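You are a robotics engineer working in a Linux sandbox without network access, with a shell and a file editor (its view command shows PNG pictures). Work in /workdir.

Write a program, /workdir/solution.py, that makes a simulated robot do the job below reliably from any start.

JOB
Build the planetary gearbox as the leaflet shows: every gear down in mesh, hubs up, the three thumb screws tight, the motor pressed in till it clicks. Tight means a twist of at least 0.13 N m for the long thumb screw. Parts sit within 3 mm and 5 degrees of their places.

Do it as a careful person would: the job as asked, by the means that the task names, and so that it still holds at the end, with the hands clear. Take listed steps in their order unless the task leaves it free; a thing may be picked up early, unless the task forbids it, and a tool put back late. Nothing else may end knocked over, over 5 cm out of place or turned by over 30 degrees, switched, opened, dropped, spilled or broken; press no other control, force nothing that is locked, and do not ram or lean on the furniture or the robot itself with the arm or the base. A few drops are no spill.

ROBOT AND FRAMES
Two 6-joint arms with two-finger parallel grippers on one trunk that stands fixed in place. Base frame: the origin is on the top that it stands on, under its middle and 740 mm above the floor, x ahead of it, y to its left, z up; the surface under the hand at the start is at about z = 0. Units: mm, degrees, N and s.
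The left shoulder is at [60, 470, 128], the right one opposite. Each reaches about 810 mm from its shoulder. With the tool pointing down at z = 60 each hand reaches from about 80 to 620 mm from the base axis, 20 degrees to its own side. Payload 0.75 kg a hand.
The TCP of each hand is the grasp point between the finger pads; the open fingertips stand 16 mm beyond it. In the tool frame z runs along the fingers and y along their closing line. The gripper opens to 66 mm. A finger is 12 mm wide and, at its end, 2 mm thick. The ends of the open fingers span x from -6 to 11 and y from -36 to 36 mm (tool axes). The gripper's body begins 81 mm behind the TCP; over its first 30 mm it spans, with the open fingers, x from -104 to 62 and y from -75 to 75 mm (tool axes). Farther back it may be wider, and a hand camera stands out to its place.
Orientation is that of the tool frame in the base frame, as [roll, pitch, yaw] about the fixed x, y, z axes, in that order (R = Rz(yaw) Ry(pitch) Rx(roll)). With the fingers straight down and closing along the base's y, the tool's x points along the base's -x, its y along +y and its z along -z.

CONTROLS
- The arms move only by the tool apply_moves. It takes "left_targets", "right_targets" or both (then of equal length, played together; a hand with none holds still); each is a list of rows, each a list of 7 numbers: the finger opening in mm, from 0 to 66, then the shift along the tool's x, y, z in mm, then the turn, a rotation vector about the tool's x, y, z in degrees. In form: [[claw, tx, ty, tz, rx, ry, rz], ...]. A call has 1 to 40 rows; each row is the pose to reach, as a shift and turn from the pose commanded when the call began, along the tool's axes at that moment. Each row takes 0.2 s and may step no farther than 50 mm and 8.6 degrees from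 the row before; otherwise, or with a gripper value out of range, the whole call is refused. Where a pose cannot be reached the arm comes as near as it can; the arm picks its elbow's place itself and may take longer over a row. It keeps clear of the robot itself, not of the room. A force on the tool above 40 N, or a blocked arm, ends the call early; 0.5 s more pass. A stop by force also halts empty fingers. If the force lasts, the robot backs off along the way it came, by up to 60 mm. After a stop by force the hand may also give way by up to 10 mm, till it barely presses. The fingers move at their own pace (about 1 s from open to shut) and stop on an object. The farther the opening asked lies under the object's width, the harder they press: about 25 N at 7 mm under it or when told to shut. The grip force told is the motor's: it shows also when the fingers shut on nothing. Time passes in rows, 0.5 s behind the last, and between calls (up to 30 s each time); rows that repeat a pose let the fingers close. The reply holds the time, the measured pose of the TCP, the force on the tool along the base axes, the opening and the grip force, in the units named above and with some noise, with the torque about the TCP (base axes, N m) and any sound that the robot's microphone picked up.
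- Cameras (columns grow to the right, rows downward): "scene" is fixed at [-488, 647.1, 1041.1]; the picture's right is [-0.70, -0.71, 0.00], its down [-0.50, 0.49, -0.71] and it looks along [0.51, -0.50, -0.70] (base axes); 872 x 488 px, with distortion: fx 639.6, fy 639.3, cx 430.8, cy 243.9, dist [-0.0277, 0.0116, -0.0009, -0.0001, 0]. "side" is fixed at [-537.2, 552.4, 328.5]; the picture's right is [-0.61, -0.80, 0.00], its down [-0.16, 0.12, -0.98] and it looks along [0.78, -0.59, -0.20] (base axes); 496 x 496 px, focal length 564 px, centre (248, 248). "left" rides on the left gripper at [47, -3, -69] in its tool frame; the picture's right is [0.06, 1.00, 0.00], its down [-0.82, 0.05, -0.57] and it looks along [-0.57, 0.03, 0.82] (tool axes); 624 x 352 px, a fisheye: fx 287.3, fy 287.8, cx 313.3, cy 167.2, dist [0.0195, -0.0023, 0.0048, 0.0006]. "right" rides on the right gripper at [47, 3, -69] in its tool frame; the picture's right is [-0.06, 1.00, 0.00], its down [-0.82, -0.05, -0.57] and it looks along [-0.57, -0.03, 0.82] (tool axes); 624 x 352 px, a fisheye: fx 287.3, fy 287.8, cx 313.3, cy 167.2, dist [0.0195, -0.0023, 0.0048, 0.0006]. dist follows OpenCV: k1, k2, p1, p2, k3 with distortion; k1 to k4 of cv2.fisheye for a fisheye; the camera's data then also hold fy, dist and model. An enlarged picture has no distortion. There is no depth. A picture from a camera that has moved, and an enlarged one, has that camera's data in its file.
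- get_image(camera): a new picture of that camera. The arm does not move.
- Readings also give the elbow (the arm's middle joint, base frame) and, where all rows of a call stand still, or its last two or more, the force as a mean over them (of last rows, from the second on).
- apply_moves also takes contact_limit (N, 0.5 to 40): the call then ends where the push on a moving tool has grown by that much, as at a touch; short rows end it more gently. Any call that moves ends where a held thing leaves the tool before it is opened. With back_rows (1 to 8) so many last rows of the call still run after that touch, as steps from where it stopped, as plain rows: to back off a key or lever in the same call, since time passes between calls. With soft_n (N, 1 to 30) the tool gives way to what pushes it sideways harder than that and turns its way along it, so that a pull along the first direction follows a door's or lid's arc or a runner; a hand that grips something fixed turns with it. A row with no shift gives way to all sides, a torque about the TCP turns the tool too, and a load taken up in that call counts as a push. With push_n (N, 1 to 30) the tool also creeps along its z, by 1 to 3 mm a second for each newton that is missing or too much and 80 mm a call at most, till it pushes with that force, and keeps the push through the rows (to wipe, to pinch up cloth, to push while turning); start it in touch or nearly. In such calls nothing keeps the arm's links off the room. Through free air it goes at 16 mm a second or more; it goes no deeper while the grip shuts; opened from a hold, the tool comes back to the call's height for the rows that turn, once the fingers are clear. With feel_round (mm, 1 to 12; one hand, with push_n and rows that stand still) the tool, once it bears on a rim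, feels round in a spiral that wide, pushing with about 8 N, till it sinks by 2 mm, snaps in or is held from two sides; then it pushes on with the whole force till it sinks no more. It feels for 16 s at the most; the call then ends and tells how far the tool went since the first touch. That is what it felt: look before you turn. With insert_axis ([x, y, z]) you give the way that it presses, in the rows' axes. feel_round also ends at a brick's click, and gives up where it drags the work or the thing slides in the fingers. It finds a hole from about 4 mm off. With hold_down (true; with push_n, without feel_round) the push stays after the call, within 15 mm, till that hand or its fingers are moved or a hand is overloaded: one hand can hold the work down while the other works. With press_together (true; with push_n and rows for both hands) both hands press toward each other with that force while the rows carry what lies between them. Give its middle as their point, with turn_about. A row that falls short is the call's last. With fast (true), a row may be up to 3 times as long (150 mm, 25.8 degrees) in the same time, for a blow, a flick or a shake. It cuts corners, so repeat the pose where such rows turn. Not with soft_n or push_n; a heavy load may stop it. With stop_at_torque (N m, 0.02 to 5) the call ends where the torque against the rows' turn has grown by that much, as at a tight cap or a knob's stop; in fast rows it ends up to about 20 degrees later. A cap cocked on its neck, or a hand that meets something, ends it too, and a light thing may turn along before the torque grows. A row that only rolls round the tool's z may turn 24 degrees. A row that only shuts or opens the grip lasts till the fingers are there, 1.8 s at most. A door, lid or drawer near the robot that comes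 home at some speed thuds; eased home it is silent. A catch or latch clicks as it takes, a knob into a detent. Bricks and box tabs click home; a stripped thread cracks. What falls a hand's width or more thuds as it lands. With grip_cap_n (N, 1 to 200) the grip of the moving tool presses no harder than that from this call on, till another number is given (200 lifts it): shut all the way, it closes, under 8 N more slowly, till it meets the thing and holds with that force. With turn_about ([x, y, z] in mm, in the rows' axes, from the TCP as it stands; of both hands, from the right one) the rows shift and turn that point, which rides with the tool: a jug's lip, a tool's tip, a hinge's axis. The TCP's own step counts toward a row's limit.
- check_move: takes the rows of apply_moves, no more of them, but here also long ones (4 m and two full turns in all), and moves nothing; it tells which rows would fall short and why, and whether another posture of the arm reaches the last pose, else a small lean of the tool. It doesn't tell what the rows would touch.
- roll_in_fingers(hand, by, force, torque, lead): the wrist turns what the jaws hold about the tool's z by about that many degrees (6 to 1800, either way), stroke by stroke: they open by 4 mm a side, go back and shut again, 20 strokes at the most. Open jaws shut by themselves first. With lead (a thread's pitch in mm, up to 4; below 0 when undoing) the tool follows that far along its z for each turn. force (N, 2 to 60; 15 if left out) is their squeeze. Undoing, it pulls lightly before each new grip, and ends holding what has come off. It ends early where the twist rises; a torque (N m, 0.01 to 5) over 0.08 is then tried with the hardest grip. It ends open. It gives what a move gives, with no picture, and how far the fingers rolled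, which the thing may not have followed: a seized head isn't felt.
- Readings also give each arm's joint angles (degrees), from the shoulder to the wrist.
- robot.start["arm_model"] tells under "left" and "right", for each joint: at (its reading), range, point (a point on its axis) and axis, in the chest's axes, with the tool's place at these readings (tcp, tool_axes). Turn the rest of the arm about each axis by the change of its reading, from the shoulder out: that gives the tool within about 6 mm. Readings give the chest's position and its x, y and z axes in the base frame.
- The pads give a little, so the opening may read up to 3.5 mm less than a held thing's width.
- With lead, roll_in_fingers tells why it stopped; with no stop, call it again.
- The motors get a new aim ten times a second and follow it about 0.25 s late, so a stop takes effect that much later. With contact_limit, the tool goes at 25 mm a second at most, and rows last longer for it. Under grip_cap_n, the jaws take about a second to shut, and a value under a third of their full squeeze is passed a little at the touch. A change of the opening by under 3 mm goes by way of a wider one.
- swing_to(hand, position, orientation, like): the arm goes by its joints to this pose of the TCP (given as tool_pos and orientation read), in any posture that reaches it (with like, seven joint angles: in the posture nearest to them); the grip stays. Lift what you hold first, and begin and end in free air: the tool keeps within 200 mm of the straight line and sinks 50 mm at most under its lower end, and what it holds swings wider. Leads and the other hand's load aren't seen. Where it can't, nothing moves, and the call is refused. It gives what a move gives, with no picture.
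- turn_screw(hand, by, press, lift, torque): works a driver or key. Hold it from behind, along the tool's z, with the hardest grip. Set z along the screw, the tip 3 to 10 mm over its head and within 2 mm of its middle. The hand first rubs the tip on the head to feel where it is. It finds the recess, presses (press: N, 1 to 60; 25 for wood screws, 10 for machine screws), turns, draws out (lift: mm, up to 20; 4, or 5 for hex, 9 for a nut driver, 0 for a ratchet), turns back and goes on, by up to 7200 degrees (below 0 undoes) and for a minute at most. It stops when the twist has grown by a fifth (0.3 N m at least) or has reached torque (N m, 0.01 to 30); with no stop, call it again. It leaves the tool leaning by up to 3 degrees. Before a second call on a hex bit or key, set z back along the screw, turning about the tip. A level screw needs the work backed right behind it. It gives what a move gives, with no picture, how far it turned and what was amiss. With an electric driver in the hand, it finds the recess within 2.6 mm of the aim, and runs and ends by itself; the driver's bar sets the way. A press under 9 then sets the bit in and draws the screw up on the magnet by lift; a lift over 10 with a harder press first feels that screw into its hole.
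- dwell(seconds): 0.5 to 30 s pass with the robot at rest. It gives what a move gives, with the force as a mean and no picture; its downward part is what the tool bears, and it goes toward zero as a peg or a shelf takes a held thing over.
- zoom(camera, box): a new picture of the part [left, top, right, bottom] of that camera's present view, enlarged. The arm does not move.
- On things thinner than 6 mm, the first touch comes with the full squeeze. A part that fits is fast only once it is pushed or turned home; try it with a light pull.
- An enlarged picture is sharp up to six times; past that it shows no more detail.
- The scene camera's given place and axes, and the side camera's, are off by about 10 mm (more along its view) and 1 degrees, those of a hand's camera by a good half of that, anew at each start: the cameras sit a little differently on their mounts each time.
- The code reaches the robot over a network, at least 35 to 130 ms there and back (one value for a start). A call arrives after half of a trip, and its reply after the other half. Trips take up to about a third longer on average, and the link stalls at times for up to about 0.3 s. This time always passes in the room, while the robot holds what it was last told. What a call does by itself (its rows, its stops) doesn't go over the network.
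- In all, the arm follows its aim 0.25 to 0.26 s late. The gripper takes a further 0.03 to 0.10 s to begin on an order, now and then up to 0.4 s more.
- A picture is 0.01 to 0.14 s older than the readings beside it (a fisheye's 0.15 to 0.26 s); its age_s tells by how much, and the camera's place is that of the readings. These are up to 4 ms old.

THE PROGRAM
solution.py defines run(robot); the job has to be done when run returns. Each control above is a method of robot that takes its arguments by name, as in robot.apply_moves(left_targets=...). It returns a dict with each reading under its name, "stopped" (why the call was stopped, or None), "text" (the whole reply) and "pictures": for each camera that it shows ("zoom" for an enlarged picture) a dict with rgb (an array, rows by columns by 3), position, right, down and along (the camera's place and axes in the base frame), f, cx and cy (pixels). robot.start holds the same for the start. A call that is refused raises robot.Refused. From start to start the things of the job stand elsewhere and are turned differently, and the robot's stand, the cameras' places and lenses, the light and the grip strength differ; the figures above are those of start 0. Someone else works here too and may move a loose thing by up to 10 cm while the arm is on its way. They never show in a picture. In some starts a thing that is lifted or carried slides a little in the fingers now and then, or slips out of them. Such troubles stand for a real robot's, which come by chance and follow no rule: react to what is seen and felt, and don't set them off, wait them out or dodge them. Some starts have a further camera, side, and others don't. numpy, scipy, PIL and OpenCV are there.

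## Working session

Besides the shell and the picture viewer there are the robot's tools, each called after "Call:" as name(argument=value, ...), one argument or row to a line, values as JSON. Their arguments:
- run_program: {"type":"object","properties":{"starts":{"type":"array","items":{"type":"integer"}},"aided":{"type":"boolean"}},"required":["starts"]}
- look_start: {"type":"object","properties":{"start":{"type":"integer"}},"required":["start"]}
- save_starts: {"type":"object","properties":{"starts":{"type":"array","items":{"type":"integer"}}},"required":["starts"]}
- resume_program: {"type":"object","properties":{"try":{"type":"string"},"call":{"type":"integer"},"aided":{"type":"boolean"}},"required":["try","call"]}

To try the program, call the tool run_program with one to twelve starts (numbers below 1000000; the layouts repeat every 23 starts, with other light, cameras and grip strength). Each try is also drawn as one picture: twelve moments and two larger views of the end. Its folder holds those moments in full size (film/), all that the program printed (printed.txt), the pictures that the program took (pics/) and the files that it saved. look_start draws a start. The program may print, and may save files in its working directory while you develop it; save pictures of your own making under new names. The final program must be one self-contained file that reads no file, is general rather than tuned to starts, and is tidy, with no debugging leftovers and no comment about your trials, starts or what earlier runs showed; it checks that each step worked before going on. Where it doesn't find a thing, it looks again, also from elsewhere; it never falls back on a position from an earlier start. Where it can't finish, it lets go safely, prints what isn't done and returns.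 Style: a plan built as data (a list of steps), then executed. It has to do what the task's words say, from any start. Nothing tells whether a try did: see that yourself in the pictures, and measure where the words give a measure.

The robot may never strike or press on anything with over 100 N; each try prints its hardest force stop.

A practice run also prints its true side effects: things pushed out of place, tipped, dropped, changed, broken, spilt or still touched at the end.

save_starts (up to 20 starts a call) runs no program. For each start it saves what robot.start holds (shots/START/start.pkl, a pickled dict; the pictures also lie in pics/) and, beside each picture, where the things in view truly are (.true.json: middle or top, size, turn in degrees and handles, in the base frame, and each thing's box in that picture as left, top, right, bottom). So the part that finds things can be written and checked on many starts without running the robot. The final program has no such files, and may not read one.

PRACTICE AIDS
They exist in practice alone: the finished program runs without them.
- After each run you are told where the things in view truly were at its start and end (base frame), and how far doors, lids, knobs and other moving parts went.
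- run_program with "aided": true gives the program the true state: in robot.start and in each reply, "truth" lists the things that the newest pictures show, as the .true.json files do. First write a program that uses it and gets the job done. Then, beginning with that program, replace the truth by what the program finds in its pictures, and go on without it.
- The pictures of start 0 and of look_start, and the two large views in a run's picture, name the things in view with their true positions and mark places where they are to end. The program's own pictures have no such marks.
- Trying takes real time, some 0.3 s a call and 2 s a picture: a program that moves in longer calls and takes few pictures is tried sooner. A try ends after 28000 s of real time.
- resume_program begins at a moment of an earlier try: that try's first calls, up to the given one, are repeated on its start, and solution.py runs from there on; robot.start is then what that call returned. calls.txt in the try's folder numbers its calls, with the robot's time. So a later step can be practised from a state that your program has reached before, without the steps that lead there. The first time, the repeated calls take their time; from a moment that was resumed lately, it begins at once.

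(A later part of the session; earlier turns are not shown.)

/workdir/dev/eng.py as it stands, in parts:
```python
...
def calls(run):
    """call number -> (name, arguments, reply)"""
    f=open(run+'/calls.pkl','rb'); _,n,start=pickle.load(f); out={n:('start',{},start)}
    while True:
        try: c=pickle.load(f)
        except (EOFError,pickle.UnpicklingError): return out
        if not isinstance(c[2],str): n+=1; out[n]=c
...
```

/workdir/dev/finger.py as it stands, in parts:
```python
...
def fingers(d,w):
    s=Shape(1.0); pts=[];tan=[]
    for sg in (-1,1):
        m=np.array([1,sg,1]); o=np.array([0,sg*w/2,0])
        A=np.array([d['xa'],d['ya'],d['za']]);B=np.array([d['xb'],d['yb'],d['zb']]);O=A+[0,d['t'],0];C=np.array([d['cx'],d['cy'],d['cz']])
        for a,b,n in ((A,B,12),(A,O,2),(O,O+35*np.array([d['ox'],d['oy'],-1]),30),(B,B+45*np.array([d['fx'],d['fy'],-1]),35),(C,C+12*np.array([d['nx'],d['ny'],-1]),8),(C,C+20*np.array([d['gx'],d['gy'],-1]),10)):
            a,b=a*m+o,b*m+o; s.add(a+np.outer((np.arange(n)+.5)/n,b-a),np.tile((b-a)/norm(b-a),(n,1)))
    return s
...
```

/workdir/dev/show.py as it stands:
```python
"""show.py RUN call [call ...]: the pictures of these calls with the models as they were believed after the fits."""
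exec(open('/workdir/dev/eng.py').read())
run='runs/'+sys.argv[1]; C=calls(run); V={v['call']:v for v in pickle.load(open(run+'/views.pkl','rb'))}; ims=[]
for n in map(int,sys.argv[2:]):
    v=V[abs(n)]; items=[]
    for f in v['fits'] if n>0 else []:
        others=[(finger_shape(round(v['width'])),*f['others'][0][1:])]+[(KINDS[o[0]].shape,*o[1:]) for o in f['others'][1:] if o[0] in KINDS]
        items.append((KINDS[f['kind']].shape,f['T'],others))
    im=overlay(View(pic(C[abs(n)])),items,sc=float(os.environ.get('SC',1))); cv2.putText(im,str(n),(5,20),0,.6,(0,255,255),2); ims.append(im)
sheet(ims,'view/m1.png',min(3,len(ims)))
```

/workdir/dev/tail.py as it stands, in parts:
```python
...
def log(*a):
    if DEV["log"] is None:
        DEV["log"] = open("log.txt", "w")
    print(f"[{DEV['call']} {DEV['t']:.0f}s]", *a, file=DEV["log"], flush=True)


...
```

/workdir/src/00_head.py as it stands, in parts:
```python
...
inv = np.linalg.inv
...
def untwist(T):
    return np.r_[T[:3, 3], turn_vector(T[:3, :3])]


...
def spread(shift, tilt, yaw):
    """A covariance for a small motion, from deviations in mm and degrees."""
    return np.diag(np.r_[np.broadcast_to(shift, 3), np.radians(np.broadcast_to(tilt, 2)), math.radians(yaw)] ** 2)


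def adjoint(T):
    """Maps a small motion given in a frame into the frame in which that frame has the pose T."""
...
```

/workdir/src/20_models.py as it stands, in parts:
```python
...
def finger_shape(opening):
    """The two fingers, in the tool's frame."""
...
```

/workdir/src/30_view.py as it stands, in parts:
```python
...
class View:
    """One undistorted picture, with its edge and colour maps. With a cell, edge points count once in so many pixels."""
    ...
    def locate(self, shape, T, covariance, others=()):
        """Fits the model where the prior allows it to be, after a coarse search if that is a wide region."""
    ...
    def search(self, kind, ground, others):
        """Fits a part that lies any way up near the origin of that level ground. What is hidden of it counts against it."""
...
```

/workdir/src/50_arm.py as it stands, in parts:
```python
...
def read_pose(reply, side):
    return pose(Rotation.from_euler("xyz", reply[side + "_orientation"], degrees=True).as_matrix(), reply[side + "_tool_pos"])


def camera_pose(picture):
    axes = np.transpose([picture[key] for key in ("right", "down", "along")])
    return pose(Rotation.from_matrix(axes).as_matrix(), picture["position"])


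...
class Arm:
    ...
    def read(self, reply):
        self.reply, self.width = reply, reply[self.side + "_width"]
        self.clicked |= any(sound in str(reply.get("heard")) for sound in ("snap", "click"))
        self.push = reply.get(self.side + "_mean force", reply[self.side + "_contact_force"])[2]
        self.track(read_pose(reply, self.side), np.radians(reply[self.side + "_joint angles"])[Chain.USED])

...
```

Call:
run_program(
  starts=[112,113,114,115,116,117,118,119,120,121],
  aided=true,
)

```text
start 112: the program ran to its end; ended at 1597 s after 816 calls; force stops 0; side effects: none; picture: runs/029_start112/film.png
truly, at the start (base frame, mm): gearbox stand middle [153.0, -5.0, 20.0], turned -84.0 degrees; wide ball bearing middle [25.0, 140.0, 13.0], turned -90.0 degrees; blue planet carrier middle [45.0, 330.0, 33.0], turned -90.0 degrees; green planet carrier middle [45.0, 230.0, 29.0], turned -90.0 degrees; orange ring gear middle [180.0, 308.0, 23.0], turned -90.0 degrees; yellow planet gear middle [73.0, -132.0, 18.0], turned -90.0 degrees; yellow planet gear middle [73.0, -192.0, 18.0], turned -83.0 degrees; yellow planet gear middle [73.0, -252.0, 18.0], turned -76.0 degrees; orange ring gear middle [180.0, 172.0, 23.0], turned -90.0 degrees; yellow planet gear middle [13.0, -132.0, 18.0], turned -90.0 degrees; yellow planet gear middle [13.0, -192.0, 18.0], turned -83.0 degrees; yellow planet gear middle [13.0, -252.0, 18.0], turned -76.0 degrees; red sun gear middle [87.0, 140.0, 24.0], turned -90.0 degrees; grey gearbox lid middle [187.0, -168.0, 32.0], turned -90.0 degrees; long thumb screw middle [145.0, -348.0, 63.0], turned -90.0 degrees; long thumb screw middle [83.0, -348.0, 63.0], turned -90.0 degrees
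truly, at the end (base frame, mm): gearbox stand middle [156.0, -11.0, 20.0], turned -87.0 degrees; wide ball bearing middle [156.0, -12.0, 40.0], turned -89.0 degrees; blue planet carrier middle [156.0, -12.0, 42.0], turned -27.0 degrees; green planet carrier middle [156.0, -12.0, 71.0], turned -144.0 degrees; orange ring gear middle [163.0, -11.0, 70.0], turned -87.0 degrees; yellow planet gear middle [179.0, -10.0, 59.0], turned -87.0 degrees; yellow planet gear middle [142.0, 8.0, 84.0], turned -91.0 degrees; orange ring gear middle [163.0, -11.0, 45.0], turned -87.0 degrees; yellow planet gear middle [145.0, -33.0, 59.0], turned -88.0 degrees; yellow planet gear middle [179.0, -9.0, 84.0], turned -91.0 degrees; yellow planet gear middle [146.0, -33.0, 84.0], turned -92.0 degrees; red sun gear middle [156.0, -11.0, 91.0], turned -77.0 degrees; grey gearbox lid middle [166.0, -11.0, 103.0], turned -87.0 degrees; long thumb screw middle [204.0, -9.0, 79.0], turned -36.0 degrees; long thumb screw middle [130.0, 29.0, 79.0], turned -58.0 degrees; long thumb screw middle [134.0, -54.0, 79.0], turned -123.0 degrees
The gearbox is built.
cpu 199

start 113: the program ran to its end; ended at 1802 s after 986 calls; force stops 0; side effects: none; picture: runs/029_start113/film.png
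truly, at the start (base frame, mm): gearbox stand middle [157.0, 0.0, 20.0], turned -87.0 degrees; wide ball bearing middle [25.0, 140.0, 13.0], turned -90.0 degrees; blue planet carrier middle [45.0, 330.0, 33.0], turned -90.0 degrees; green planet carrier middle [45.0, 230.0, 29.0], turned -90.0 degrees; orange ring gear middle [180.0, 308.0, 23.0], turned -90.0 degrees; yellow planet gear middle [73.0, -142.0, 18.0], turned -88.0 degrees; yellow planet gear middle [75.0, -202.0, 18.0], turned -81.0 degrees; yellow planet gear middle [77.0, -262.0, 18.0], turned -75.0 degrees; orange ring gear middle [180.0, 172.0, 23.0], turned -90.0 degrees; yellow planet gear middle [13.0, -145.0, 18.0], turned -88.0 degrees; yellow planet gear middle [15.0, -204.0, 18.0], turned -82.0 degrees; yellow planet gear middle [17.0, -264.0, 18.0], turned -75.0 degrees; red sun gear middle [87.0, 140.0, 24.0], turned -90.0 degrees; grey gearbox lid middle [189.0, -174.0, 32.0], turned -89.0 degrees; long thumb screw middle [151.0, -352.0, 63.0], turned -90.0 degrees; long thumb screw middle [89.0, -353.0, 63.0], turned -89.0 degrees
truly, at the end (base frame, mm): gearbox stand middle [157.0, 0.0, 20.0], turned -87.0 degrees; wide ball bearing middle [157.0, 0.0, 40.0], turned -86.0 degrees; blue planet carrier middle [157.0, 0.0, 42.0], turned -26.0 degrees; green planet carrier middle [157.0, 0.0, 71.0], turned -144.0 degrees; orange ring gear middle [163.0, 1.0, 70.0], turned -87.0 degrees; yellow planet gear middle [144.0, 20.0, 59.0], turned -89.0 degrees; yellow planet gear middle [181.0, 2.0, 59.0], turned -89.0 degrees; yellow planet gear middle [143.0, 19.0, 84.0], turned -63.0 degrees; orange ring gear middle [163.0, 1.0, 45.0], turned -87.0 degrees; yellow planet gear middle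 [147.0, -21.0, 59.0], turned -91.0 degrees; yellow planet gear middle [181.0, 3.0, 84.0], turned -92.0 degrees; yellow planet gear middle [148.0, -22.0, 84.0], turned -125.0 degrees; red sun gear middle [157.0, 0.0, 91.0], turned -76.0 degrees; grey gearbox lid middle [166.0, 1.0, 104.0], turned -87.0 degrees; long thumb screw middle [205.0, 3.0, 83.0], turned -20.0 degrees; long thumb screw middle [131.0, 41.0, 83.0], turned -35.0 degrees
Stopped: no thumb screw is to be seen.
Not done: thumb screw 3 through the lid; thumb screw 1 tight; thumb screw 2 tight; thumb screw 3 tight; the motor into the lid; the motor pressed home
cpu 305

start 114: the program ran to its end; ended at 1516 s after 812 calls; force stops 0; side effects: none; picture: runs/029_start114/film.png
truly, at the start (base frame, mm): gearbox stand middle [164.0, 1.0, 20.0], turned -83.0 degrees; wide ball bearing middle [25.0, 140.0, 13.0], turned -90.0 degrees; blue planet carrier middle [45.0, 330.0, 33.0], turned -90.0 degrees; green planet carrier middle [45.0, 230.0, 29.0], turned -90.0 degrees; orange ring gear middle [180.0, 308.0, 23.0], turned -90.0 degrees; yellow planet gear middle [70.0, -138.0, 18.0], turned -93.0 degrees; yellow planet gear middle [67.0, -198.0, 18.0], turned -86.0 degrees; yellow planet gear middle [64.0, -258.0, 18.0], turned -79.0 degrees; orange ring gear middle [180.0, 172.0, 23.0], turned -90.0 degrees; yellow planet gear middle [10.0, -135.0, 18.0], turned -93.0 degrees; yellow planet gear middle [7.0, -195.0, 18.0], turned -86.0 degrees; yellow planet gear middle [4.0, -255.0, 18.0], turned -79.0 degrees; red sun gear middle [87.0, 140.0, 24.0], turned -90.0 degrees; grey gearbox lid middle [182.0, -179.0, 32.0], turned -93.0 degrees; long thumb screw middle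 [132.0, -357.0, 63.0], turned -93.0 degrees; long thumb screw middle [70.0, -354.0, 63.0], turned -93.0 degrees
truly, at the end (base frame, mm): gearbox stand middle [164.0, 2.0, 20.0], turned -82.0 degrees; wide ball bearing middle [164.0, 1.0, 40.0], turned -81.0 degrees; blue planet carrier middle [164.0, 1.0, 42.0], turned -24.0 degrees; green planet carrier middle [164.0, 1.0, 71.0], turned -29.0 degrees; orange ring gear middle [171.0, 2.0, 70.0], turned -82.0 degrees; yellow planet gear middle [155.0, -21.0, 59.0], turned -80.0 degrees; yellow planet gear middle [150.0, 20.0, 59.0], turned -80.0 degrees; yellow planet gear middle [153.0, -20.0, 84.0], turned -70.0 degrees; orange ring gear middle [171.0, 3.0, 45.0], turned -82.0 degrees; yellow planet gear middle [188.0, 4.0, 59.0], turned -108.0 degrees; yellow planet gear middle [152.0, 22.0, 84.0], turned -70.0 degrees; yellow planet gear middle [188.0, 2.0, 84.0], turned -68.0 degrees; red sun gear middle [164.0, 1.0, 91.0], turned -79.0 degrees; grey gearbox lid middle [174.0, 3.0, 103.0], turned -82.0 degrees; long thumb screw middle [212.0, 8.0, 79.0], turned -34.0 degrees; long thumb screw middle [135.0, 40.0, 79.0], turned -54.0 degrees
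The gearbox is built.
cpu 237

start 115: the program ran to its end; ended at 1455 s after 785 calls; force stops 0; side effects: none; picture: runs/029_start115/film.png
truly, at the start (base frame, mm): gearbox stand middle [195.0, -3.0, 20.0], turned -95.0 degrees; wide ball bearing middle [75.0, 140.0, 13.0], turned -90.0 degrees; blue planet carrier middle [95.0, 330.0, 33.0], turned -90.0 degrees; green planet carrier middle [95.0, 230.0, 29.0], turned -90.0 degrees; orange ring gear middle [230.0, 308.0, 23.0], turned -90.0 degrees; yellow planet gear middle [123.0, -144.0, 18.0], turned -94.0 degrees; yellow planet gear middle [119.0, -204.0, 18.0], turned -87.0 degrees; yellow planet gear middle [115.0, -264.0, 18.0], turned -80.0 degrees; orange ring gear middle [230.0, 172.0, 23.0], turned -90.0 degrees; yellow planet gear middle [63.0, -140.0, 18.0], turned -94.0 degrees; yellow planet gear middle [59.0, -200.0, 18.0], turned -87.0 degrees; yellow planet gear middle [55.0, -260.0, 18.0], turned -81.0 degrees; red sun gear middle [137.0, 140.0, 24.0], turned -90.0 degrees; grey gearbox lid middle [234.0, -188.0, 32.0], turned -94.0 degrees; long thumb screw middle [180.0, -363.0, 63.0], turned -94.0 degrees; long thumb screw middle [118.0, -359.0, 63.0], turned -94.0 degrees
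truly, at the end (base frame, mm): gearbox stand middle [199.0, -10.0, 20.0], turned -99.0 degrees; wide ball bearing middle [199.0, -10.0, 40.0], turned -86.0 degrees; blue planet carrier middle [199.0, -9.0, 42.0], turned 82.0 degrees; green planet carrier middle [199.0, -9.0, 71.0], turned -33.0 degrees; orange ring gear middle [206.0, -11.0, 70.0], turned -99.0 degrees; yellow planet gear middle [222.0, -13.0, 59.0], turned -102.0 degrees; yellow planet gear middle [184.0, -28.0, 59.0], turned -103.0 degrees; yellow planet gear middle [186.0, -30.0, 84.0], turned -82.0 degrees; orange ring gear middle [206.0, -11.0, 45.0], turned -99.0 degrees; yellow planet gear middle [190.0, 13.0, 59.0], turned -102.0 degrees; yellow planet gear middle [188.0, 12.0, 84.0], turned -113.0 degrees; yellow planet gear middle [223.0, -10.0, 84.0], turned -113.0 degrees; red sun gear middle [199.0, -9.0, 91.0], turned -101.0 degrees; grey gearbox lid middle [209.0, -11.0, 103.0], turned -99.0 degrees; long thumb screw middle [246.0, -18.0, 79.0], turned -55.0 degrees; long thumb screw middle [182.0, 35.0, 79.0], turned -56.0 degrees
The gearbox is built.
cpu 219

start 116: the program ran to its end; ended at 1073 s after 681 calls; force stops 0; side effects: none; picture: runs/029_start116/film.png
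truly, at the start (base frame, mm): gearbox stand middle [164.0, 3.0, 20.0], turned -99.0 degrees; wide ball bearing middle [75.0, 140.0, 13.0], turned -90.0 degrees; blue planet carrier middle [95.0, 330.0, 33.0], turned -90.0 degrees; green planet carrier middle [95.0, 230.0, 29.0], turned -90.0 degrees; orange ring gear middle [230.0, 308.0, 23.0], turned -90.0 degrees; yellow planet gear middle [123.0, -132.0, 18.0], turned -90.0 degrees; yellow planet gear middle [123.0, -192.0, 18.0], turned -83.0 degrees; yellow planet gear middle [123.0, -252.0, 18.0], turned -76.0 degrees; orange ring gear middle [230.0, 172.0, 23.0], turned -90.0 degrees; yellow planet gear middle [63.0, -132.0, 18.0], turned -90.0 degrees; yellow planet gear middle [63.0, -192.0, 18.0], turned -83.0 degrees; yellow planet gear middle [63.0, -252.0, 18.0], turned -76.0 degrees; red sun gear middle [137.0, 140.0, 24.0], turned -90.0 degrees; grey gearbox lid middle [237.0, -168.0, 32.0], turned -90.0 degrees; long thumb screw middle [195.0, -348.0, 63.0], turned -90.0 degrees; long thumb screw middle [133.0, -348.0, 63.0], turned -90.0 degrees
truly, at the end (base frame, mm): gearbox stand middle [164.0, 3.0, 20.0], turned -99.0 degrees; wide ball bearing middle [164.0, 3.0, 40.0], turned -82.0 degrees; blue planet carrier middle [164.0, 2.0, 42.0], turned -40.0 degrees; green planet carrier middle [164.0, 2.0, 71.0], turned -164.0 degrees; orange ring gear middle [171.0, 2.0, 70.0], turned -99.0 degrees; yellow planet gear middle [156.0, 25.0, 59.0], turned -98.0 degrees; yellow planet gear middle [187.0, -2.0, 59.0], turned -66.0 degrees; yellow planet gear middle [157.0, 25.0, 84.0], turned -91.0 degrees; orange ring gear middle [171.0, 2.0, 45.0], turned -99.0 degrees; yellow planet gear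 middle [148.0, -16.0, 59.0], turned -97.0 degrees; yellow planet gear middle [187.0, -3.0, 84.0], turned -88.0 degrees; yellow planet gear middle [147.0, -15.0, 84.0], turned -89.0 degrees; red sun gear middle [164.0, 2.0, 91.0], turned -178.0 degrees; grey gearbox lid middle [174.0, 1.0, 104.0], turned -99.0 degrees; long thumb screw middle [147.0, 48.0, 83.0], turned -21.0 degrees; long thumb screw middle [211.0, -5.0, 83.0], turned -5.0 degrees
Stopped: the thumb screw is out of reach.
Not done: thumb screw 3 through the lid; thumb screw 1 tight; thumb screw 2 tight; thumb screw 3 tight; the motor into the lid; the motor pressed home
cpu 189

start 117: the program ran to its end; ended at 1306 s after 694 calls; force stops 0; side effects: none; picture: runs/029_start117/film.png
truly, at the start (base frame, mm): gearbox stand middle [227.0, -7.0, 20.0], turned -95.0 degrees; wide ball bearing middle [75.0, 140.0, 13.0], turned -90.0 degrees; blue planet carrier middle [95.0, 330.0, 33.0], turned -90.0 degrees; green planet carrier middle [95.0, 230.0, 29.0], turned -90.0 degrees; orange ring gear middle [230.0, 308.0, 23.0], turned -90.0 degrees; yellow planet gear middle [132.0, -152.0, 18.0], turned -89.0 degrees; yellow planet gear middle [133.0, -211.0, 18.0], turned -83.0 degrees; yellow planet gear middle [134.0, -271.0, 18.0], turned -75.0 degrees; orange ring gear middle [230.0, 172.0, 23.0], turned -90.0 degrees; yellow planet gear middle [71.0, -154.0, 18.0], turned -89.0 degrees; yellow planet gear middle [74.0, -211.0, 18.0], turned -82.0 degrees; yellow planet gear middle [75.0, -271.0, 18.0], turned -76.0 degrees; red sun gear middle [137.0, 140.0, 24.0], turned -90.0 degrees; grey gearbox lid middle [249.0, -184.0, 32.0], turned -90.0 degrees;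 long thumb screw middle [209.0, -362.0, 63.0], turned -91.0 degrees; long thumb screw middle [147.0, -361.0, 63.0], turned -93.0 degrees
truly, at the end (base frame, mm): gearbox stand middle [228.0, -8.0, 20.0], turned -97.0 degrees; wide ball bearing middle [228.0, -8.0, 40.0], turned -82.0 degrees; blue planet carrier middle [228.0, -8.0, 42.0], turned -157.0 degrees; green planet carrier middle [228.0, -8.0, 71.0], turned -33.0 degrees; orange ring gear middle [234.0, -9.0, 70.0], turned -97.0 degrees; yellow planet gear middle [213.0, -27.0, 59.0], turned -99.0 degrees; yellow planet gear middle [218.0, 14.0, 59.0], turned -68.0 degrees; yellow planet gear middle [215.0, -28.0, 84.0], turned -106.0 degrees; orange ring gear middle [234.0, -9.0, 45.0], turned -97.0 degrees; yellow planet gear middle [251.0, -11.0, 59.0], turned -98.0 degrees; yellow planet gear middle [217.0, 13.0, 84.0], turned -105.0 degrees; yellow planet gear middle [251.0, -9.0, 84.0], turned -106.0 degrees; red sun gear middle [228.0, -8.0, 91.0], turned -79.0 degrees; grey gearbox lid middle [238.0, -9.0, 103.0], turned -97.0 degrees; long thumb screw middle [275.0, -14.0, 79.0], turned -46.0 degrees; long thumb screw middle [209.0, 36.0, 79.0], turned -64.0 degrees
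The gearbox is built.
cpu 190

start 118: the program ran to its end; ended at 658 s after 889 calls; force stops 0; side effects: none; picture: runs/029_start118/film.png
truly, at the start (base frame, mm): gearbox stand middle [145.0, 4.0, 20.0], turned -89.0 degrees; wide ball bearing middle [25.0, 140.0, 13.0], turned -90.0 degrees; blue planet carrier middle [45.0, 330.0, 33.0], turned -90.0 degrees; green planet carrier middle [45.0, 230.0, 29.0], turned -90.0 degrees; orange ring gear middle [180.0, 308.0, 23.0], turned -90.0 degrees; yellow planet gear middle [67.0, -140.0, 18.0], turned -87.0 degrees; yellow planet gear middle [70.0, -199.0, 18.0], turned -81.0 degrees; yellow planet gear middle [72.0, -259.0, 18.0], turned -74.0 degrees; orange ring gear middle [180.0, 172.0, 23.0], turned -90.0 degrees; yellow planet gear middle [7.0, -143.0, 18.0], turned -88.0 degrees; yellow planet gear middle [10.0, -202.0, 18.0], turned -80.0 degrees; yellow planet gear middle [12.0, -262.0, 18.0], turned -74.0 degrees; red sun gear middle [87.0, 140.0, 24.0], turned -90.0 degrees; grey gearbox lid middle [182.0, -170.0, 32.0], turned -88.0 degrees; long thumb screw middle [148.0, -351.0, 63.0], turned -87.0 degrees; long thumb screw middle [86.0, -354.0, 63.0], turned -88.0 degrees
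truly, at the end (base frame, mm): gearbox stand middle [145.0, 4.0, 20.0], turned -89.0 degrees; wide ball bearing middle [145.0, 4.0, 40.0], turned -88.0 degrees; blue planet carrier middle [145.0, 4.0, 42.0], turned -28.0 degrees; green planet carrier middle [60.0, 53.0, 24.0], turned 137.0 degrees; orange ring gear middle [180.0, 309.0, 23.0], turned -90.0 degrees; yellow planet gear middle [132.0, 24.0, 59.0], turned -91.0 degrees; yellow planet gear middle [168.0, 5.0, 59.0], turned -92.0 degrees; yellow planet gear middle [72.0, -259.0, 18.0], turned -74.0 degrees; orange ring gear middle [151.0, 4.0, 45.0], turned -89.0 degrees; yellow planet gear middle [134.0, -17.0, 59.0], turned -32.0 degrees; yellow planet gear middle [10.0, -202.0, 18.0], turned -80.0 degrees; yellow planet gear middle [12.0, -262.0, 18.0], turned -74.0 degrees; red sun gear middle [86.0, 142.0, 24.0], turned -90.0 degrees; grey gearbox lid middle [182.0, -170.0, 32.0], turned -88.0 degrees; long thumb screw middle [148.0, -351.0, 63.0], turned -87.0 degrees; long thumb screw middle [86.0, -354.0, 63.0], turned -88.0 degrees
Stopped: the green carrier is out of reach.
Not done: the green carrier between the planets; the upper ring gear onto the lower; planet gear 4 onto the green carrier; planet gear 5 onto the green carrier; planet gear 6 onto the green carrier; the sun gear between the planets; the lid onto the ring gears; thumb screw 1 through the lid; thumb screw 2 through the lid; thumb screw 3 through the lid; thumb screw 1 tight; thumb screw 2 tight; thumb screw 3 tight; the motor into the lid; the motor pressed home
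cpu 143

start 119: the program ran to its end; ended at 1047 s after 580 calls; force stops 0; side effects: none; picture: runs/029_start119/film.png
truly, at the start (base frame, mm): gearbox stand middle [160.0, 0.0, 20.0], turned -92.0 degrees; wide ball bearing middle [75.0, 140.0, 13.0], turned -90.0 degrees; blue planet carrier middle [95.0, 330.0, 33.0], turned -90.0 degrees; green planet carrier middle [95.0, 230.0, 29.0], turned -90.0 degrees; orange ring gear middle [230.0, 308.0, 23.0], turned -90.0 degrees; yellow planet gear middle [128.0, -151.0, 18.0], turned -89.0 degrees; yellow planet gear middle [129.0, -211.0, 18.0], turned -82.0 degrees; yellow planet gear middle [132.0, -269.0, 18.0], turned -75.0 degrees; orange ring gear middle [230.0, 172.0, 23.0], turned -90.0 degrees; yellow planet gear middle [67.0, -153.0, 18.0], turned -88.0 degrees; yellow planet gear middle [69.0, -213.0, 18.0], turned -81.0 degrees; yellow planet gear middle [71.0, -271.0, 18.0], turned -75.0 degrees; red sun gear middle [137.0, 140.0, 24.0], turned -90.0 degrees; grey gearbox lid middle [244.0, -183.0, 32.0], turned -89.0 degrees; long thumb screw middle [207.0, -363.0, 63.0], turned -89.0 degrees; long thumb screw middle [145.0, -362.0, 63.0], turned -91.0 degrees
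truly, at the end (base frame, mm): gearbox stand middle [161.0, 0.0, 20.0], turned -92.0 degrees; wide ball bearing middle [160.0, 0.0, 40.0], turned -92.0 degrees; blue planet carrier middle [160.0, 0.0, 42.0], turned -34.0 degrees; green planet carrier middle [160.0, 0.0, 71.0], turned -37.0 degrees; orange ring gear middle [167.0, 0.0, 70.0], turned -92.0 degrees; yellow planet gear middle [147.0, -20.0, 59.0], turned -89.0 degrees; yellow planet gear middle [150.0, 21.0, 59.0], turned -89.0 degrees; yellow planet gear middle [146.0, -19.0, 84.0], turned -112.0 degrees; orange ring gear middle [167.0, 0.0, 45.0], turned -92.0 degrees; yellow planet gear middle [184.0, -1.0, 59.0], turned -89.0 degrees; yellow planet gear middle [151.0, 22.0, 84.0], turned -82.0 degrees; yellow planet gear middle [184.0, -3.0, 84.0], turned -112.0 degrees; red sun gear middle [160.0, 0.0, 91.0], turned -80.0 degrees; grey gearbox lid middle [170.0, 0.0, 104.0], turned -92.0 degrees; long thumb screw middle [198.0, -302.0, 15.0], turned 54.0 degrees; long thumb screw middle [208.0, -1.0, 83.0], turned -10.0 degrees
Stopped: the thumb screw is out of reach.
Not done: thumb screw 2 through the lid; thumb screw 3 through the lid; thumb screw 1 tight; thumb screw 2 tight; thumb screw 3 tight; the motor into the lid; the motor pressed home
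cpu 187

start 120: the program ran to its end; ended at 522 s after 489 calls; force stops 0; side effects: none; picture: runs/029_start120/film.png
truly, at the start (base frame, mm): gearbox stand middle [145.0, 3.0, 20.0], turned -81.0 degrees; wide ball bearing middle [25.0, 140.0, 13.0], turned -90.0 degrees; blue planet carrier middle [45.0, 330.0, 33.0], turned -90.0 degrees; green planet carrier middle [45.0, 230.0, 29.0], turned -90.0 degrees; orange ring gear middle [180.0, 308.0, 23.0], turned -90.0 degrees; yellow planet gear middle [73.0, -132.0, 18.0], turned -90.0 degrees; yellow planet gear middle [73.0, -192.0, 18.0], turned -83.0 degrees; yellow planet gear middle [73.0, -252.0, 18.0], turned -76.0 degrees; orange ring gear middle [180.0, 172.0, 23.0], turned -90.0 degrees; yellow planet gear middle [13.0, -132.0, 18.0], turned -90.0 degrees; yellow planet gear middle [13.0, -192.0, 18.0], turned -83.0 degrees; yellow planet gear middle [13.0, -252.0, 18.0], turned -76.0 degrees; red sun gear middle [87.0, 140.0, 24.0], turned -90.0 degrees; grey gearbox lid middle [187.0, -168.0, 32.0], turned -90.0 degrees; long thumb screw middle [145.0, -348.0, 63.0], turned -90.0 degrees; long thumb screw middle [83.0, -348.0, 63.0], turned -90.0 degrees
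truly, at the end (base frame, mm): gearbox stand middle [145.0, 3.0, 20.0], turned -81.0 degrees; wide ball bearing middle [145.0, 3.0, 40.0], turned -82.0 degrees; blue planet carrier middle [145.0, 2.0, 42.0], turned -22.0 degrees; green planet carrier middle [45.0, 233.0, 29.0], turned -90.0 degrees; orange ring gear middle [180.0, 310.0, 23.0], turned -90.0 degrees; yellow planet gear middle [73.0, -132.0, 18.0], turned -90.0 degrees; yellow planet gear middle [73.0, -192.0, 18.0], turned -83.0 degrees; yellow planet gear middle [73.0, -252.0, 18.0], turned -76.0 degrees; orange ring gear middle [152.0, 4.0, 45.0], turned -81.0 degrees; yellow planet gear middle [13.0, -132.0, 18.0], turned -90.0 degrees; yellow planet gear middle [13.0, -192.0, 18.0], turned -83.0 degrees; yellow planet gear middle [13.0, -252.0, 18.0], turned -76.0 degrees; red sun gear middle [22.0, 136.0, 24.0], turned -101.0 degrees; grey gearbox lid middle [187.0, -168.0, 32.0], turned -90.0 degrees; long thumb screw middle [145.0, -348.0, 63.0], turned -90.0 degrees; long thumb screw middle [83.0, -348.0, 63.0], turned -90.0 degrees
Stopped: the fingers did not get round the planet gear.
Not done: planet gear 1 onto the blue carrier; planet gear 2 onto the blue carrier; planet gear 3 onto the blue carrier; the green carrier between the planets; the upper ring gear onto the lower; planet gear 4 onto the green carrier; planet gear 5 onto the green carrier; planet gear 6 onto the green carrier; the sun gear between the planets; the lid onto the ring gears; thumb screw 1 through the lid; thumb screw 2 through the lid; thumb screw 3 through the lid; thumb screw 1 tight; thumb screw 2 tight; thumb screw 3 tight; the motor into the lid; the motor pressed home
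cpu 104

start 121: the program ran to its end; ended at 1567 s after 871 calls; force stops 0; side effects: none; picture: runs/029_start121/film.png
truly, at the start (base frame, mm): gearbox stand middle [174.0, -2.0, 20.0], turned -80.0 degrees; wide ball bearing middle [75.0, 140.0, 13.0], turned -90.0 degrees; blue planet carrier middle [95.0, 330.0, 33.0], turned -90.0 degrees; green planet carrier middle [95.0, 230.0, 29.0], turned -90.0 degrees; orange ring gear middle [230.0, 308.0, 23.0], turned -90.0 degrees; yellow planet gear middle [128.0, -134.0, 18.0], turned -92.0 degrees; yellow planet gear middle [126.0, -194.0, 18.0], turned -85.0 degrees; yellow planet gear middle [124.0, -254.0, 18.0], turned -78.0 degrees; orange ring gear middle [230.0, 172.0, 23.0], turned -90.0 degrees; yellow planet gear middle [68.0, -132.0, 18.0], turned -92.0 degrees; yellow planet gear middle [66.0, -192.0, 18.0], turned -85.0 degrees; yellow planet gear middle [64.0, -252.0, 18.0], turned -78.0 degrees; red sun gear middle [137.0, 140.0, 24.0], turned -90.0 degrees; grey gearbox lid middle [240.0, -174.0, 32.0], turned -92.0 degrees; long thumb screw middle [192.0, -353.0, 63.0], turned -92.0 degrees; long thumb screw middle [130.0, -351.0, 63.0], turned -92.0 degrees
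truly, at the end (base frame, mm): gearbox stand middle [173.0, 0.0, 20.0], turned -80.0 degrees; wide ball bearing middle [173.0, 0.0, 40.0], turned -77.0 degrees; blue planet carrier middle [173.0, 0.0, 42.0], turned -140.0 degrees; green planet carrier middle [173.0, 0.0, 71.0], turned -139.0 degrees; orange ring gear middle [180.0, 2.0, 70.0], turned -80.0 degrees; yellow planet gear middle [165.0, -22.0, 59.0], turned -81.0 degrees; yellow planet gear middle [158.0, 19.0, 59.0], turned -82.0 degrees; yellow planet gear middle [158.0, 18.0, 84.0], turned -82.0 degrees; orange ring gear middle [180.0, 2.0, 45.0], turned -80.0 degrees; yellow planet gear middle [196.0, 5.0, 59.0], turned -81.0 degrees; yellow planet gear middle [197.0, 5.0, 84.0], turned -81.0 degrees; yellow planet gear middle [165.0, -22.0, 84.0], turned -83.0 degrees; red sun gear middle [173.0, 0.0, 91.0], turned -77.0 degrees; grey gearbox lid middle [183.0, 2.0, 103.0], turned -80.0 degrees; long thumb screw middle [142.0, 37.0, 79.0], turned -52.0 degrees; long thumb screw middle [220.0, 8.0, 79.0], turned -35.0 degrees
The gearbox is built.
cpu 174
```

```bash
cd /workdir; awk '/===== 4 /,0' runs/029_start120/log.txt | cut -c1-170 | head -48
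```

```text
[189 312s] ===== 4 planet gear 1 onto the blue carrier real 659
[190 318s]   travel left to [200. 320. 205.] yaw 0 miss [-2.21  1.24 -0.84]
[192 318s]   choose_grip w 15 lean in part 0 take [  79.73 -130.88   20.38] facing 14 lean 1 put facing 23.658875501697015 cpu 74.4
[193 324s]   travel right to [  79.73 -130.88   49.14] yaw 14 miss [0.84 0.2  1.01]
[194 324s]       fit planet gear: 0.24 n594 paint 1.0 d [-7.61 -1.28  0.27] [0.3  0.6  1.04] chi 3.8 f1626 0.6s
[195 324s]       fit planet gear: 0.56 n587 paint 1.0 d [-8.11 -0.97  2.14] [0.87 0.07 0.04] chi 1.7 f1626 0.9s
[195 324s]   resight [  72.54 -133.75   11.77] yaw 14.2 tilt [-0.3  -0.06]
[196 328s]   arrive   miss [1.04 0.44 0.8 ] turn [0.21 0.04 0.1 ] F [0.17 0.68 2.22]
[197 328s]       fit planet gear: 0.55 n618 paint 1.0 d [-0.28 -0.28  0.16] [ 0.22  0.05 -0.02] chi 0.6 f1397 0.5s
[197 328s]   resight [  72.39 -134.07   11.88] yaw 14.2 tilt [-0.18 -0.04]
[198 331s]   arrive   miss [ 1.04 -0.19  0.04] turn [-0.11  0.05  0.04] F [0.25 0.76 2.41]
[199 333s]   arrive   miss [0.32 0.31 0.62] turn [ 0.15 -0.2  -0.05] F [-0.12  0.45  1.98]
[200 334s]   grip (3,) width 1.9 force 0.0 tips [  72.54 -134.87   22.84] F [ 0.36 -0.04  2.04]
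[201 336s]   grip (29,) width 28.9 force 0.0 tips [  72.43 -134.65   22.63] F [0.32 0.86 1.79]
[203 337s]   TROUBLE in pick : the fingers did not get round the planet gear
[203 337s]   recover False
[205 337s]   choose_grip w 15 lean in part 0 take [  72.37 -134.04   22.68] facing -16 lean 0 put facing 23.71676223447034 cpu 77.2
[206 340s]   travel right to [  72.37 -134.04   51.39] yaw -16 miss [-1.06 -0.66 -0.25]
[207 340s]       fit planet gear: 0.56 n630 paint 1.0 d [ 0.34 -0.04  0.24] [ 0.11  0.08 -0.01] chi 0.5 f1626 0.6s
[207 340s]   resight [  72.67 -134.08   12.01] yaw 14.2 tilt [-0.13  0.01]
[208 343s]   arrive   miss [ 0.08 -0.67 -0.06] turn [ 0.17  0.08 -0.08] F [0.4  0.79 2.28]
[209 343s]       fit planet gear: 0.54 n630 paint 1.0 d [-0.56 -0.4  -0.36] [ 0.04  0.09 -0.02] chi 0.9 f1397 0.6s
[209 343s]   resight [  72.21 -134.59   11.81] yaw 14.2 tilt [-0.1   0.05]
[210 346s]   arrive   miss [-0.78 -0.27 -0.01] turn [-0.15  0.03  0.06] F [0.18 0.74 2.26]
[211 348s]   arrive   miss [ 0.47  0.45 -0.02] turn [-0.03  0.1  -0.04] F [0.31 0.48 2.21]
[212 349s]   grip (3,) width 1.9 force 0.0 tips [  71.9  -134.22   22.59] F [0.42 0.44 2.27]
[213 350s]   grip (29,) width 28.9 force 0.1 tips [  71.86 -134.73   21.9 ] F [0.09 1.31 1.87]
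[215 352s]   TROUBLE in pick : the fingers did not get round the planet gear
[215 352s]   recover False
[217 352s]   choose_grip w 15 lean in part 0 take [  72.22 -134.57   22.61] facing 44 lean 0 put facing 23.711224926114 cpu 78.9
[218 356s]   travel right to [  72.22 -134.57   51.31] yaw 44 miss [-1.33 -0.39  0.51]
[219 356s]       fit planet gear: 0.55 n631 paint 1.0 d [ 0.58  1.14 -0.11] [-0.01 -0.19 -0.03] chi 1.0 f1628 0.6s
[219 356s]   resight [  72.38 -133.61   11.77] yaw 14.1 tilt [-0.12 -0.03]
[220 359s]   arrive   miss [-0.24 -0.03  0.8 ] turn [ 0.02 -0.07  0.27] F [-0.11  0.4   1.95]
[221 359s]       fit planet gear: 0.55 n628 paint 1.0 d [-0.2   0.06  0.19] [ 0.01 -0.07  0.01] chi 0.4 f1408 0.5s
[221 359s]   resight [  72.2  -133.58   11.88] yaw 14.2 tilt [-0.12 -0.07]
[222 362s]   arrive   miss [ 0.21 -0.43 -0.33] turn [-0.27 -0.03 -0.01] F [0.11 0.7  2.12]
[223 363s]   grip (3,) width 1.9 force 0.1 tips [  72.38 -133.75   22.54] F [0.1  1.04 1.98]
[224 364s]   grip (29,) width 28.9 force 0.1 tips [  72.16 -133.86   22.25] F [ 0.12 -0.73  1.36]
[226 366s]   TROUBLE in pick : the fingers did not get round the planet gear
[226 366s]   recover False
[228 366s]   choose_grip w 15 lean in part 0 take [  72.18 -133.56   22.68] facing -46 lean 0 put facing 23.71121834472609 cpu 80.5
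[229 371s]   travel right to [  72.18 -133.56   51.39] yaw -46 miss [-0.44 -1.04 -0.42]
[230 371s]       fit planet gear: 0.55 n631 paint 1.0 d [-0.47 -0.82 -0.14] [0.12 0.17 0.01] chi 0.8 f1626 0.6s
[230 371s]   resight [  72.05 -134.28   11.81] yaw 14.2 tilt [-0.05  0.  ]
[231 374s]   arrive   miss [0.27 0.44 0.  ] turn [ 0.23  0.05 -0.14] F [0.06 0.21 2.24]
[232 374s]       fit planet gear: 0.54 n628 paint 1.0 d [-0.53 -0.48 -0.01] [ 0.07  0.1  -0.01] chi 0.7 f1402 0.6s
[232 374s]   resight [  71.69 -134.82   11.81] yaw 14.2 tilt [-0.01  0.05]
```

```bash
cd /workdir; head -48 runs/029_start120/log.txt | grep -v travel | cut -c1-190; grep -h "gauge_camera" runs/029*/log.txt | cut -c1-90; python3 dev/show.py 029_start120 $(grep "fit fingers" runs/029_start120/log.txt | sed 's/^\[\([0-9]*\).*/\1/' | tail -2) 197
```

```text
[0 0s] ===== 0 finding the stand and the parts real 0
[2 3s]   grip (46,) width 45.9 force 0.1 tips [200.9  319.67 206.6 ] F [ 1.76 -1.09  1.51]
[3 3s]       fit fingers: 0.86 n159 paint 1.0 d [-10.38   2.01  13.22] [ 0.15 -0.46  0.38] chi 3.5 f549 0.1s
[4 5s]   grip (62,) width 62.2 force 0.0 tips [200.53 319.27 205.8 ] F [ 2.12 -1.93  1.65]
[5 5s]       fit fingers: 0.86 n146 paint 1.0 d [-0.03  0.01  0.08] [-0.02  0.01 -0.02] chi 0.3 f550 0.0s
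[5 5s]   gauge_camera [ -1.93  -0.26 -16.82   0.41   0.32  -0.19]
[7 8s]   grip (46,) width 45.9 force 0.0 tips [ 201.5 -319.4  205.4] F [2.29 1.84 0.99]
[8 8s]       fit fingers: 0.52 n132 paint 1.0 d [14.45  0.16 -3.91] [ 0.33  0.32 -0.58] chi 3.2 f576 0.1s
[9 10s]   grip (62,) width 62.2 force 0.0 tips [ 201.2  -319.59  205.3 ] F [2.45 2.34 1.83]
[10 10s]       fit fingers: 0.51 n139 paint 1.0 d [ 0.36  0.01 -0.65] [-0.    0.06  0.12] chi 2.2 f412 0.0s
[10 10s]   gauge_camera [ 0.57  9.06 11.88 -0.35 -0.    0.57]
[12 16s]       fit stand: 0.64 n833 paint 1.0 d [ 0.12 -0.71 -1.87] [ 0.83 -0.47  7.33] chi 0.4 f503 0.9s
[14 20s]       fit stand: 0.68 n833 paint 1.0 d [ 2.06 -0.33 -0.86] [ 2.08 -0.13  0.5 ] chi 0.9 f595 0.5s
[16 25s]       fit stand: 0.66 n774 paint 1.0 d [ 0.43 -0.16 -0.48] [ 0.04 -0.15 -0.07] chi 0.7 f668 0.2s
[18 32s]       fit stand: 0.67 n779 paint 1.0 d [-0.06 -0.85  0.04] [-0.21  0.15  0.05] chi 1.0 f602 0.2s
[20 37s]       fit stand: 0.74 n482 paint 1.0 d [ 0.22  0.68 -0.51] [ 0.06 -0.3   0.02] chi 1.5 f877 0.1s
[20 37s]   gauge_arm [ 0.03  0.03 -0.15  0.34 -1.81  0.52  0.03 -0.16] cam [ -1.75  -0.34 -16.81   0.35   0.21  -0.24] stand [151.37   2.7   -0.01] yaw 8.3 tilt [-0. -0.]
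[22 42s]       fit ring gear: 0.65 n544 paint 0.7 d [-2.1  -0.98  1.52] [ 0.05 -0.04 -0.23] chi 1.1 f503 0.5s
[23 42s]       fit ring gear: 0.70 n544 paint 0.7 d [0.07 0.07 0.25] [-0.06  0.02  0.  ] chi 0.1 f965 0.3s
[23 42s]   admit ring gear missing 1 [179.7  171.95   9.77] yaw -0.2 tilt [-0.   -0.02] tilt 0 span [13.  37.8]
[23 42s]       fit sun gear: 0.41 n593 paint 0.5 d [-0.33  0.37 -2.42] [-0.02 -0.5  29.74] chi 0.9 f503 0.5s
[24 42s]       fit sun gear: 0.57 n594 paint 0.8 d [ 0.8  -0.03  2.62] [ 0.02 -0.09  0.04] chi 0.5 f1620 0.5s
[24 42s]   admit sun gear missing 0 [ 93.61 140.32   8.14] yaw 29.8 tilt [-0.13 -0.54] tilt 1 span [ 8.1 38.5]
[24 42s]       fit lid: 0.16 n629 paint 1.0 d [-11.61 -22.   -27.09] [ -1.01  -1.65 -86.13] chi 7.6 f503 2.0s
[24 42s]       fit lid: 0.17 n978 paint 1.0 d [ 6.07  4.57 -1.34] [ -0.49   0.43 -93.55] chi 3.4 f503 2.1s
[24 42s]       fit lid: 0.20 n842 paint 1.0 d [ 1.17 -2.79  5.16] [ -0.22  -0.54 -89.04] chi 2.9 f503 2.0s
[24 42s]       fit motor: 0.18 n506 paint 0.1 d [ 7.83 -5.76 -6.32] [ 0.32  0.58 -5.53] chi 3.9 f503 0.5s
[24 42s]       fit motor: 0.27 n516 paint 0.0 d [ 1.35 -5.03 -3.52] [0.83 1.67 1.66] chi 3.2 f503 0.6s
[25 42s]       fit motor: 0.25 n513 paint 0.1 d [-1.35 -6.73 -2.16] [ 0.43  0.34 -0.56] chi 2.5 f1624 0.3s
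[25 42s]   admit motor missing 1 [ 93.61 140.32   8.14] yaw 29.8 tilt [-0.13 -0.54] tilt 1 span [-14.4  48. ]
[25 42s]       fit motor: 0.16 n401 paint 0.0 d [-2.69 -0.72  3.51] [ 0.1   0.45 -0.53] chi 1.4 f503 0.7s
[27 58s]       fit ring gear: 0.67 n509 paint 0.7 d [-0.47 -0.47  1.55] [ 0.03 -0.03 -0.23] chi 0.4 f503 0.4s
[28 58s]       fit ring gear: 0.71 n509 paint 0.7 d [ 0.03  0.04 -0.04] [ 0.1  -0.09  0.02] chi 0.2 f924 0.4s
[28 58s]   admit ring gear missing 0 [180.26 307.9    9.51] yaw -0.2 tilt [ 0.12 -0.12] tilt 0 span [12.5 37.6]
[30 63s]       fit blue carrier: 0.56 n363 paint 1.0 d [-0.23  0.22  1.32] [ 0.33 -0.35 -0.09] chi 0.7 f503 0.7s
[31 63s]       fit blue carrier: 0.73 n363 paint 1.0 d [0.05 0.03 0.25] [-0.28  0.15 -0.12] chi 0.4 f1632 0.3s
[31 63s]   admit blue carrier missing 0 [ 52.72 330.42   9.56] yaw -0.2 tilt [ 0.07 -0.21] tilt 0 span [ 9.5 57.6]
[31 63s]       fit green carrier: 0.45 n518 paint 0.9 d [ 0.14 -0.67  0.04] [-0.28 -0.07 -0.14] chi 0.5 f503 1.2s
[32 63s]       fit green carrier: 0.60 n518 paint 0.9 d [0.35 0.51 1.22] [ 0.3  -0.17 -0.05] chi 0.6 f1456 0.6s
[32 63s]   admit green carrier missing 0 [ 52.45 230.39   9.23] yaw -0.2 tilt [-0.   -0.22] tilt 0 span [ 9.2 49.3]
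[5 6s]   gauge_camera [ 0.05 -5.36 -1.72  0.33 -0.    0.05]
[10 12s]   gauge_camera [-5.34 -6.29 -0.75 -0.11  0.09  0.31]
[5 5s]   gauge_camera [ 0.5  -1.12  8.97  0.05  0.4  -0.56]
[10 11s]   gauge_camera [ 1.06 -1.81  4.92 -0.15 -0.04  0.48]
[5 5s]   gauge_camera [ 4.28  9.36  3.86 -0.42  0.78  0.55]
[10 10s]   gauge_camera [-1.69 -3.44 -7.37  0.17 -0.7  -0.18]
[5 5s]   gauge_camera [-1.04  3.18  0.55  0.79  0.45  0.19]
[10 10s]   gauge_camera [ 0.5   0.91  1.13 -0.39 -0.03  0.05]
[5 5s]   gauge_camera [-3.53  7.08 16.96 -0.    0.34  0.62]
[10 12s]   gauge_camera [-4.56 -1.67  0.34  0.08 -0.01 -0.36]
[5 5s]   gauge_camera [-3.86  5.94 -1.71 -0.64 -0.15 -0.08]
[10 11s]   gauge_camera [ 0.25  2.28  0.08  0.19 -0.23 -0.14]
[5 5s]   gauge_camera [ 3.68 -6.56  5.59 -0.09  0.22 -0.13]
[10 11s]   gauge_camera [-1.8  -1.05  4.85 -0.22 -0.35  0.15]
[5 5s]   gauge_camera [-0.44 -3.47 -6.86 -0.32  0.17  0.13]
[10 11s]   gauge_camera [ 2.96 -4.35  1.26 -0.43 -0.09  0.16]
[5 5s]   gauge_camera [ -1.93  -0.26 -16.82   0.41   0.32  -0.19]
[10 10s]   gauge_camera [ 0.57  9.06 11.88 -0.35 -0.    0.57]
[5 5s]   gauge_camera [ 1.25  0.33 -5.97 -0.11  0.36 -0.04]
[10 11s]   gauge_camera [-0.99  3.38  5.85 -0.31 -0.16  0.53]
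```

View /workdir/view/m1.png

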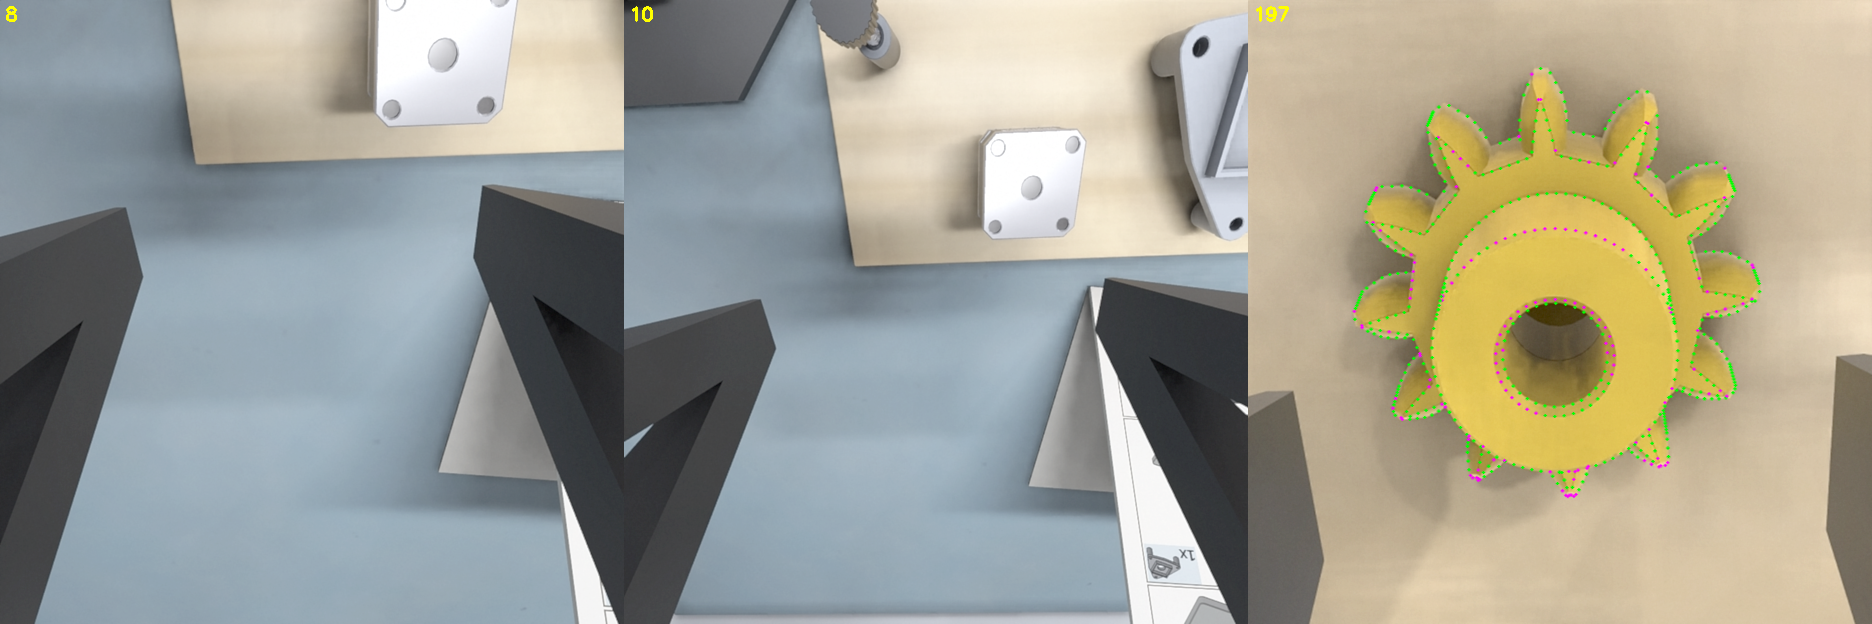

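```bash
cd /workdir; cat > dev/fing2.py <<'E'
import re
exec(open('/workdir/dev/eng.py').read())
out=[]
for run in sorted(glob.glob('/workdir/runs/02[3-9]_start*')):
    if not os.path.exists(run+'/log.txt'): continue
    L=[l for l in open(run+'/log.txt').read().split('\n')[:30] if 'fit fingers' in l]
    if not L: continue
    f=open(run+'/calls.pkl','rb'); _,n,start=pickle.load(f); C={}
    while n<16:
        c=pickle.load(f)
        if not isinstance(c[2],str): n+=1; C[n]=c
    for l in L:
        n=int(re.match(r'\[(\d+)',l)[1]); side=C[n][1]['camera']; p=dict(C[n][2]['pictures']['zoom'])
        tool=camera_pose(p)@inv(camera_pose(start['pictures'][side]))@read_pose(start,side)
        out.append(dict(id=run.split('/')[-1][:3]+'_'+run.split('start')[-1],n=n,side=side,pic=p,T=inv(camera_pose(p))@tool,opening=round(C[n-1][1][side+'_targets'][0][0]),old=float(re.search(r'fingers: (\S+)',l)[1])))
pickle.dump(out,open('/tmp/fingers.pkl','wb')); print(len(out),np.sort([r['old'] for r in out])[:25])
E
python3 dev/fing2.py; cat > /tmp/t.py <<'E'
exec(open('/workdir/dev/eng.py').read())
R_=[r for r in pickle.load(open('/tmp/fingers.pkl','rb')) if r['opening']==46]; D=[]
for r in R_:
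    p=dict(r['pic']); p['rgb']=cv2.imdecode(p['rgb'],1); v=View(p); A=adjoint(inv(r['T'])); sh=finger_shape(46)
    fits=[v.locate(sh,r['T'],A@spread(s,.6,.6)@A.T+spread(.15,.2,.2)) for s in (5,(6,6,9),(8,8,12))]
    b=max(fits,key=lambda f:f.score); d=untwist(r['T']@inv(b.T)); D.append(d)
    if min(f.score for f in fits)<.72: print(r['id'],r['side'],r['old'],[round(f.score,2) for f in fits],d*[1,1,1,57,57,57])
D=np.array(D); print(len(D),D.std(0)*[1,1,1,57,57,57],np.abs(D).max(0)*[1,1,1,57,57,57])
E
OMP_NUM_THREADS=1 python3 /tmp/t.py
```

```text
236 [0.51 0.52 0.78 0.78 0.78 0.79 0.79 0.8  0.8  0.8  0.8  0.8  0.8  0.8  0.8  0.8  0.8  0.8  0.81 0.81 0.81 0.81 0.81 0.81 0.81]
029_120 right 0.52 [0.52, 0.91, 0.91] [-0.26  2.84 17.95 -0.35  0.41  0.36]
118 [3.16 3.36 6.25 0.35 0.42 0.34] [ 7.56  9.4  17.98  0.86  1.04  0.87]
```

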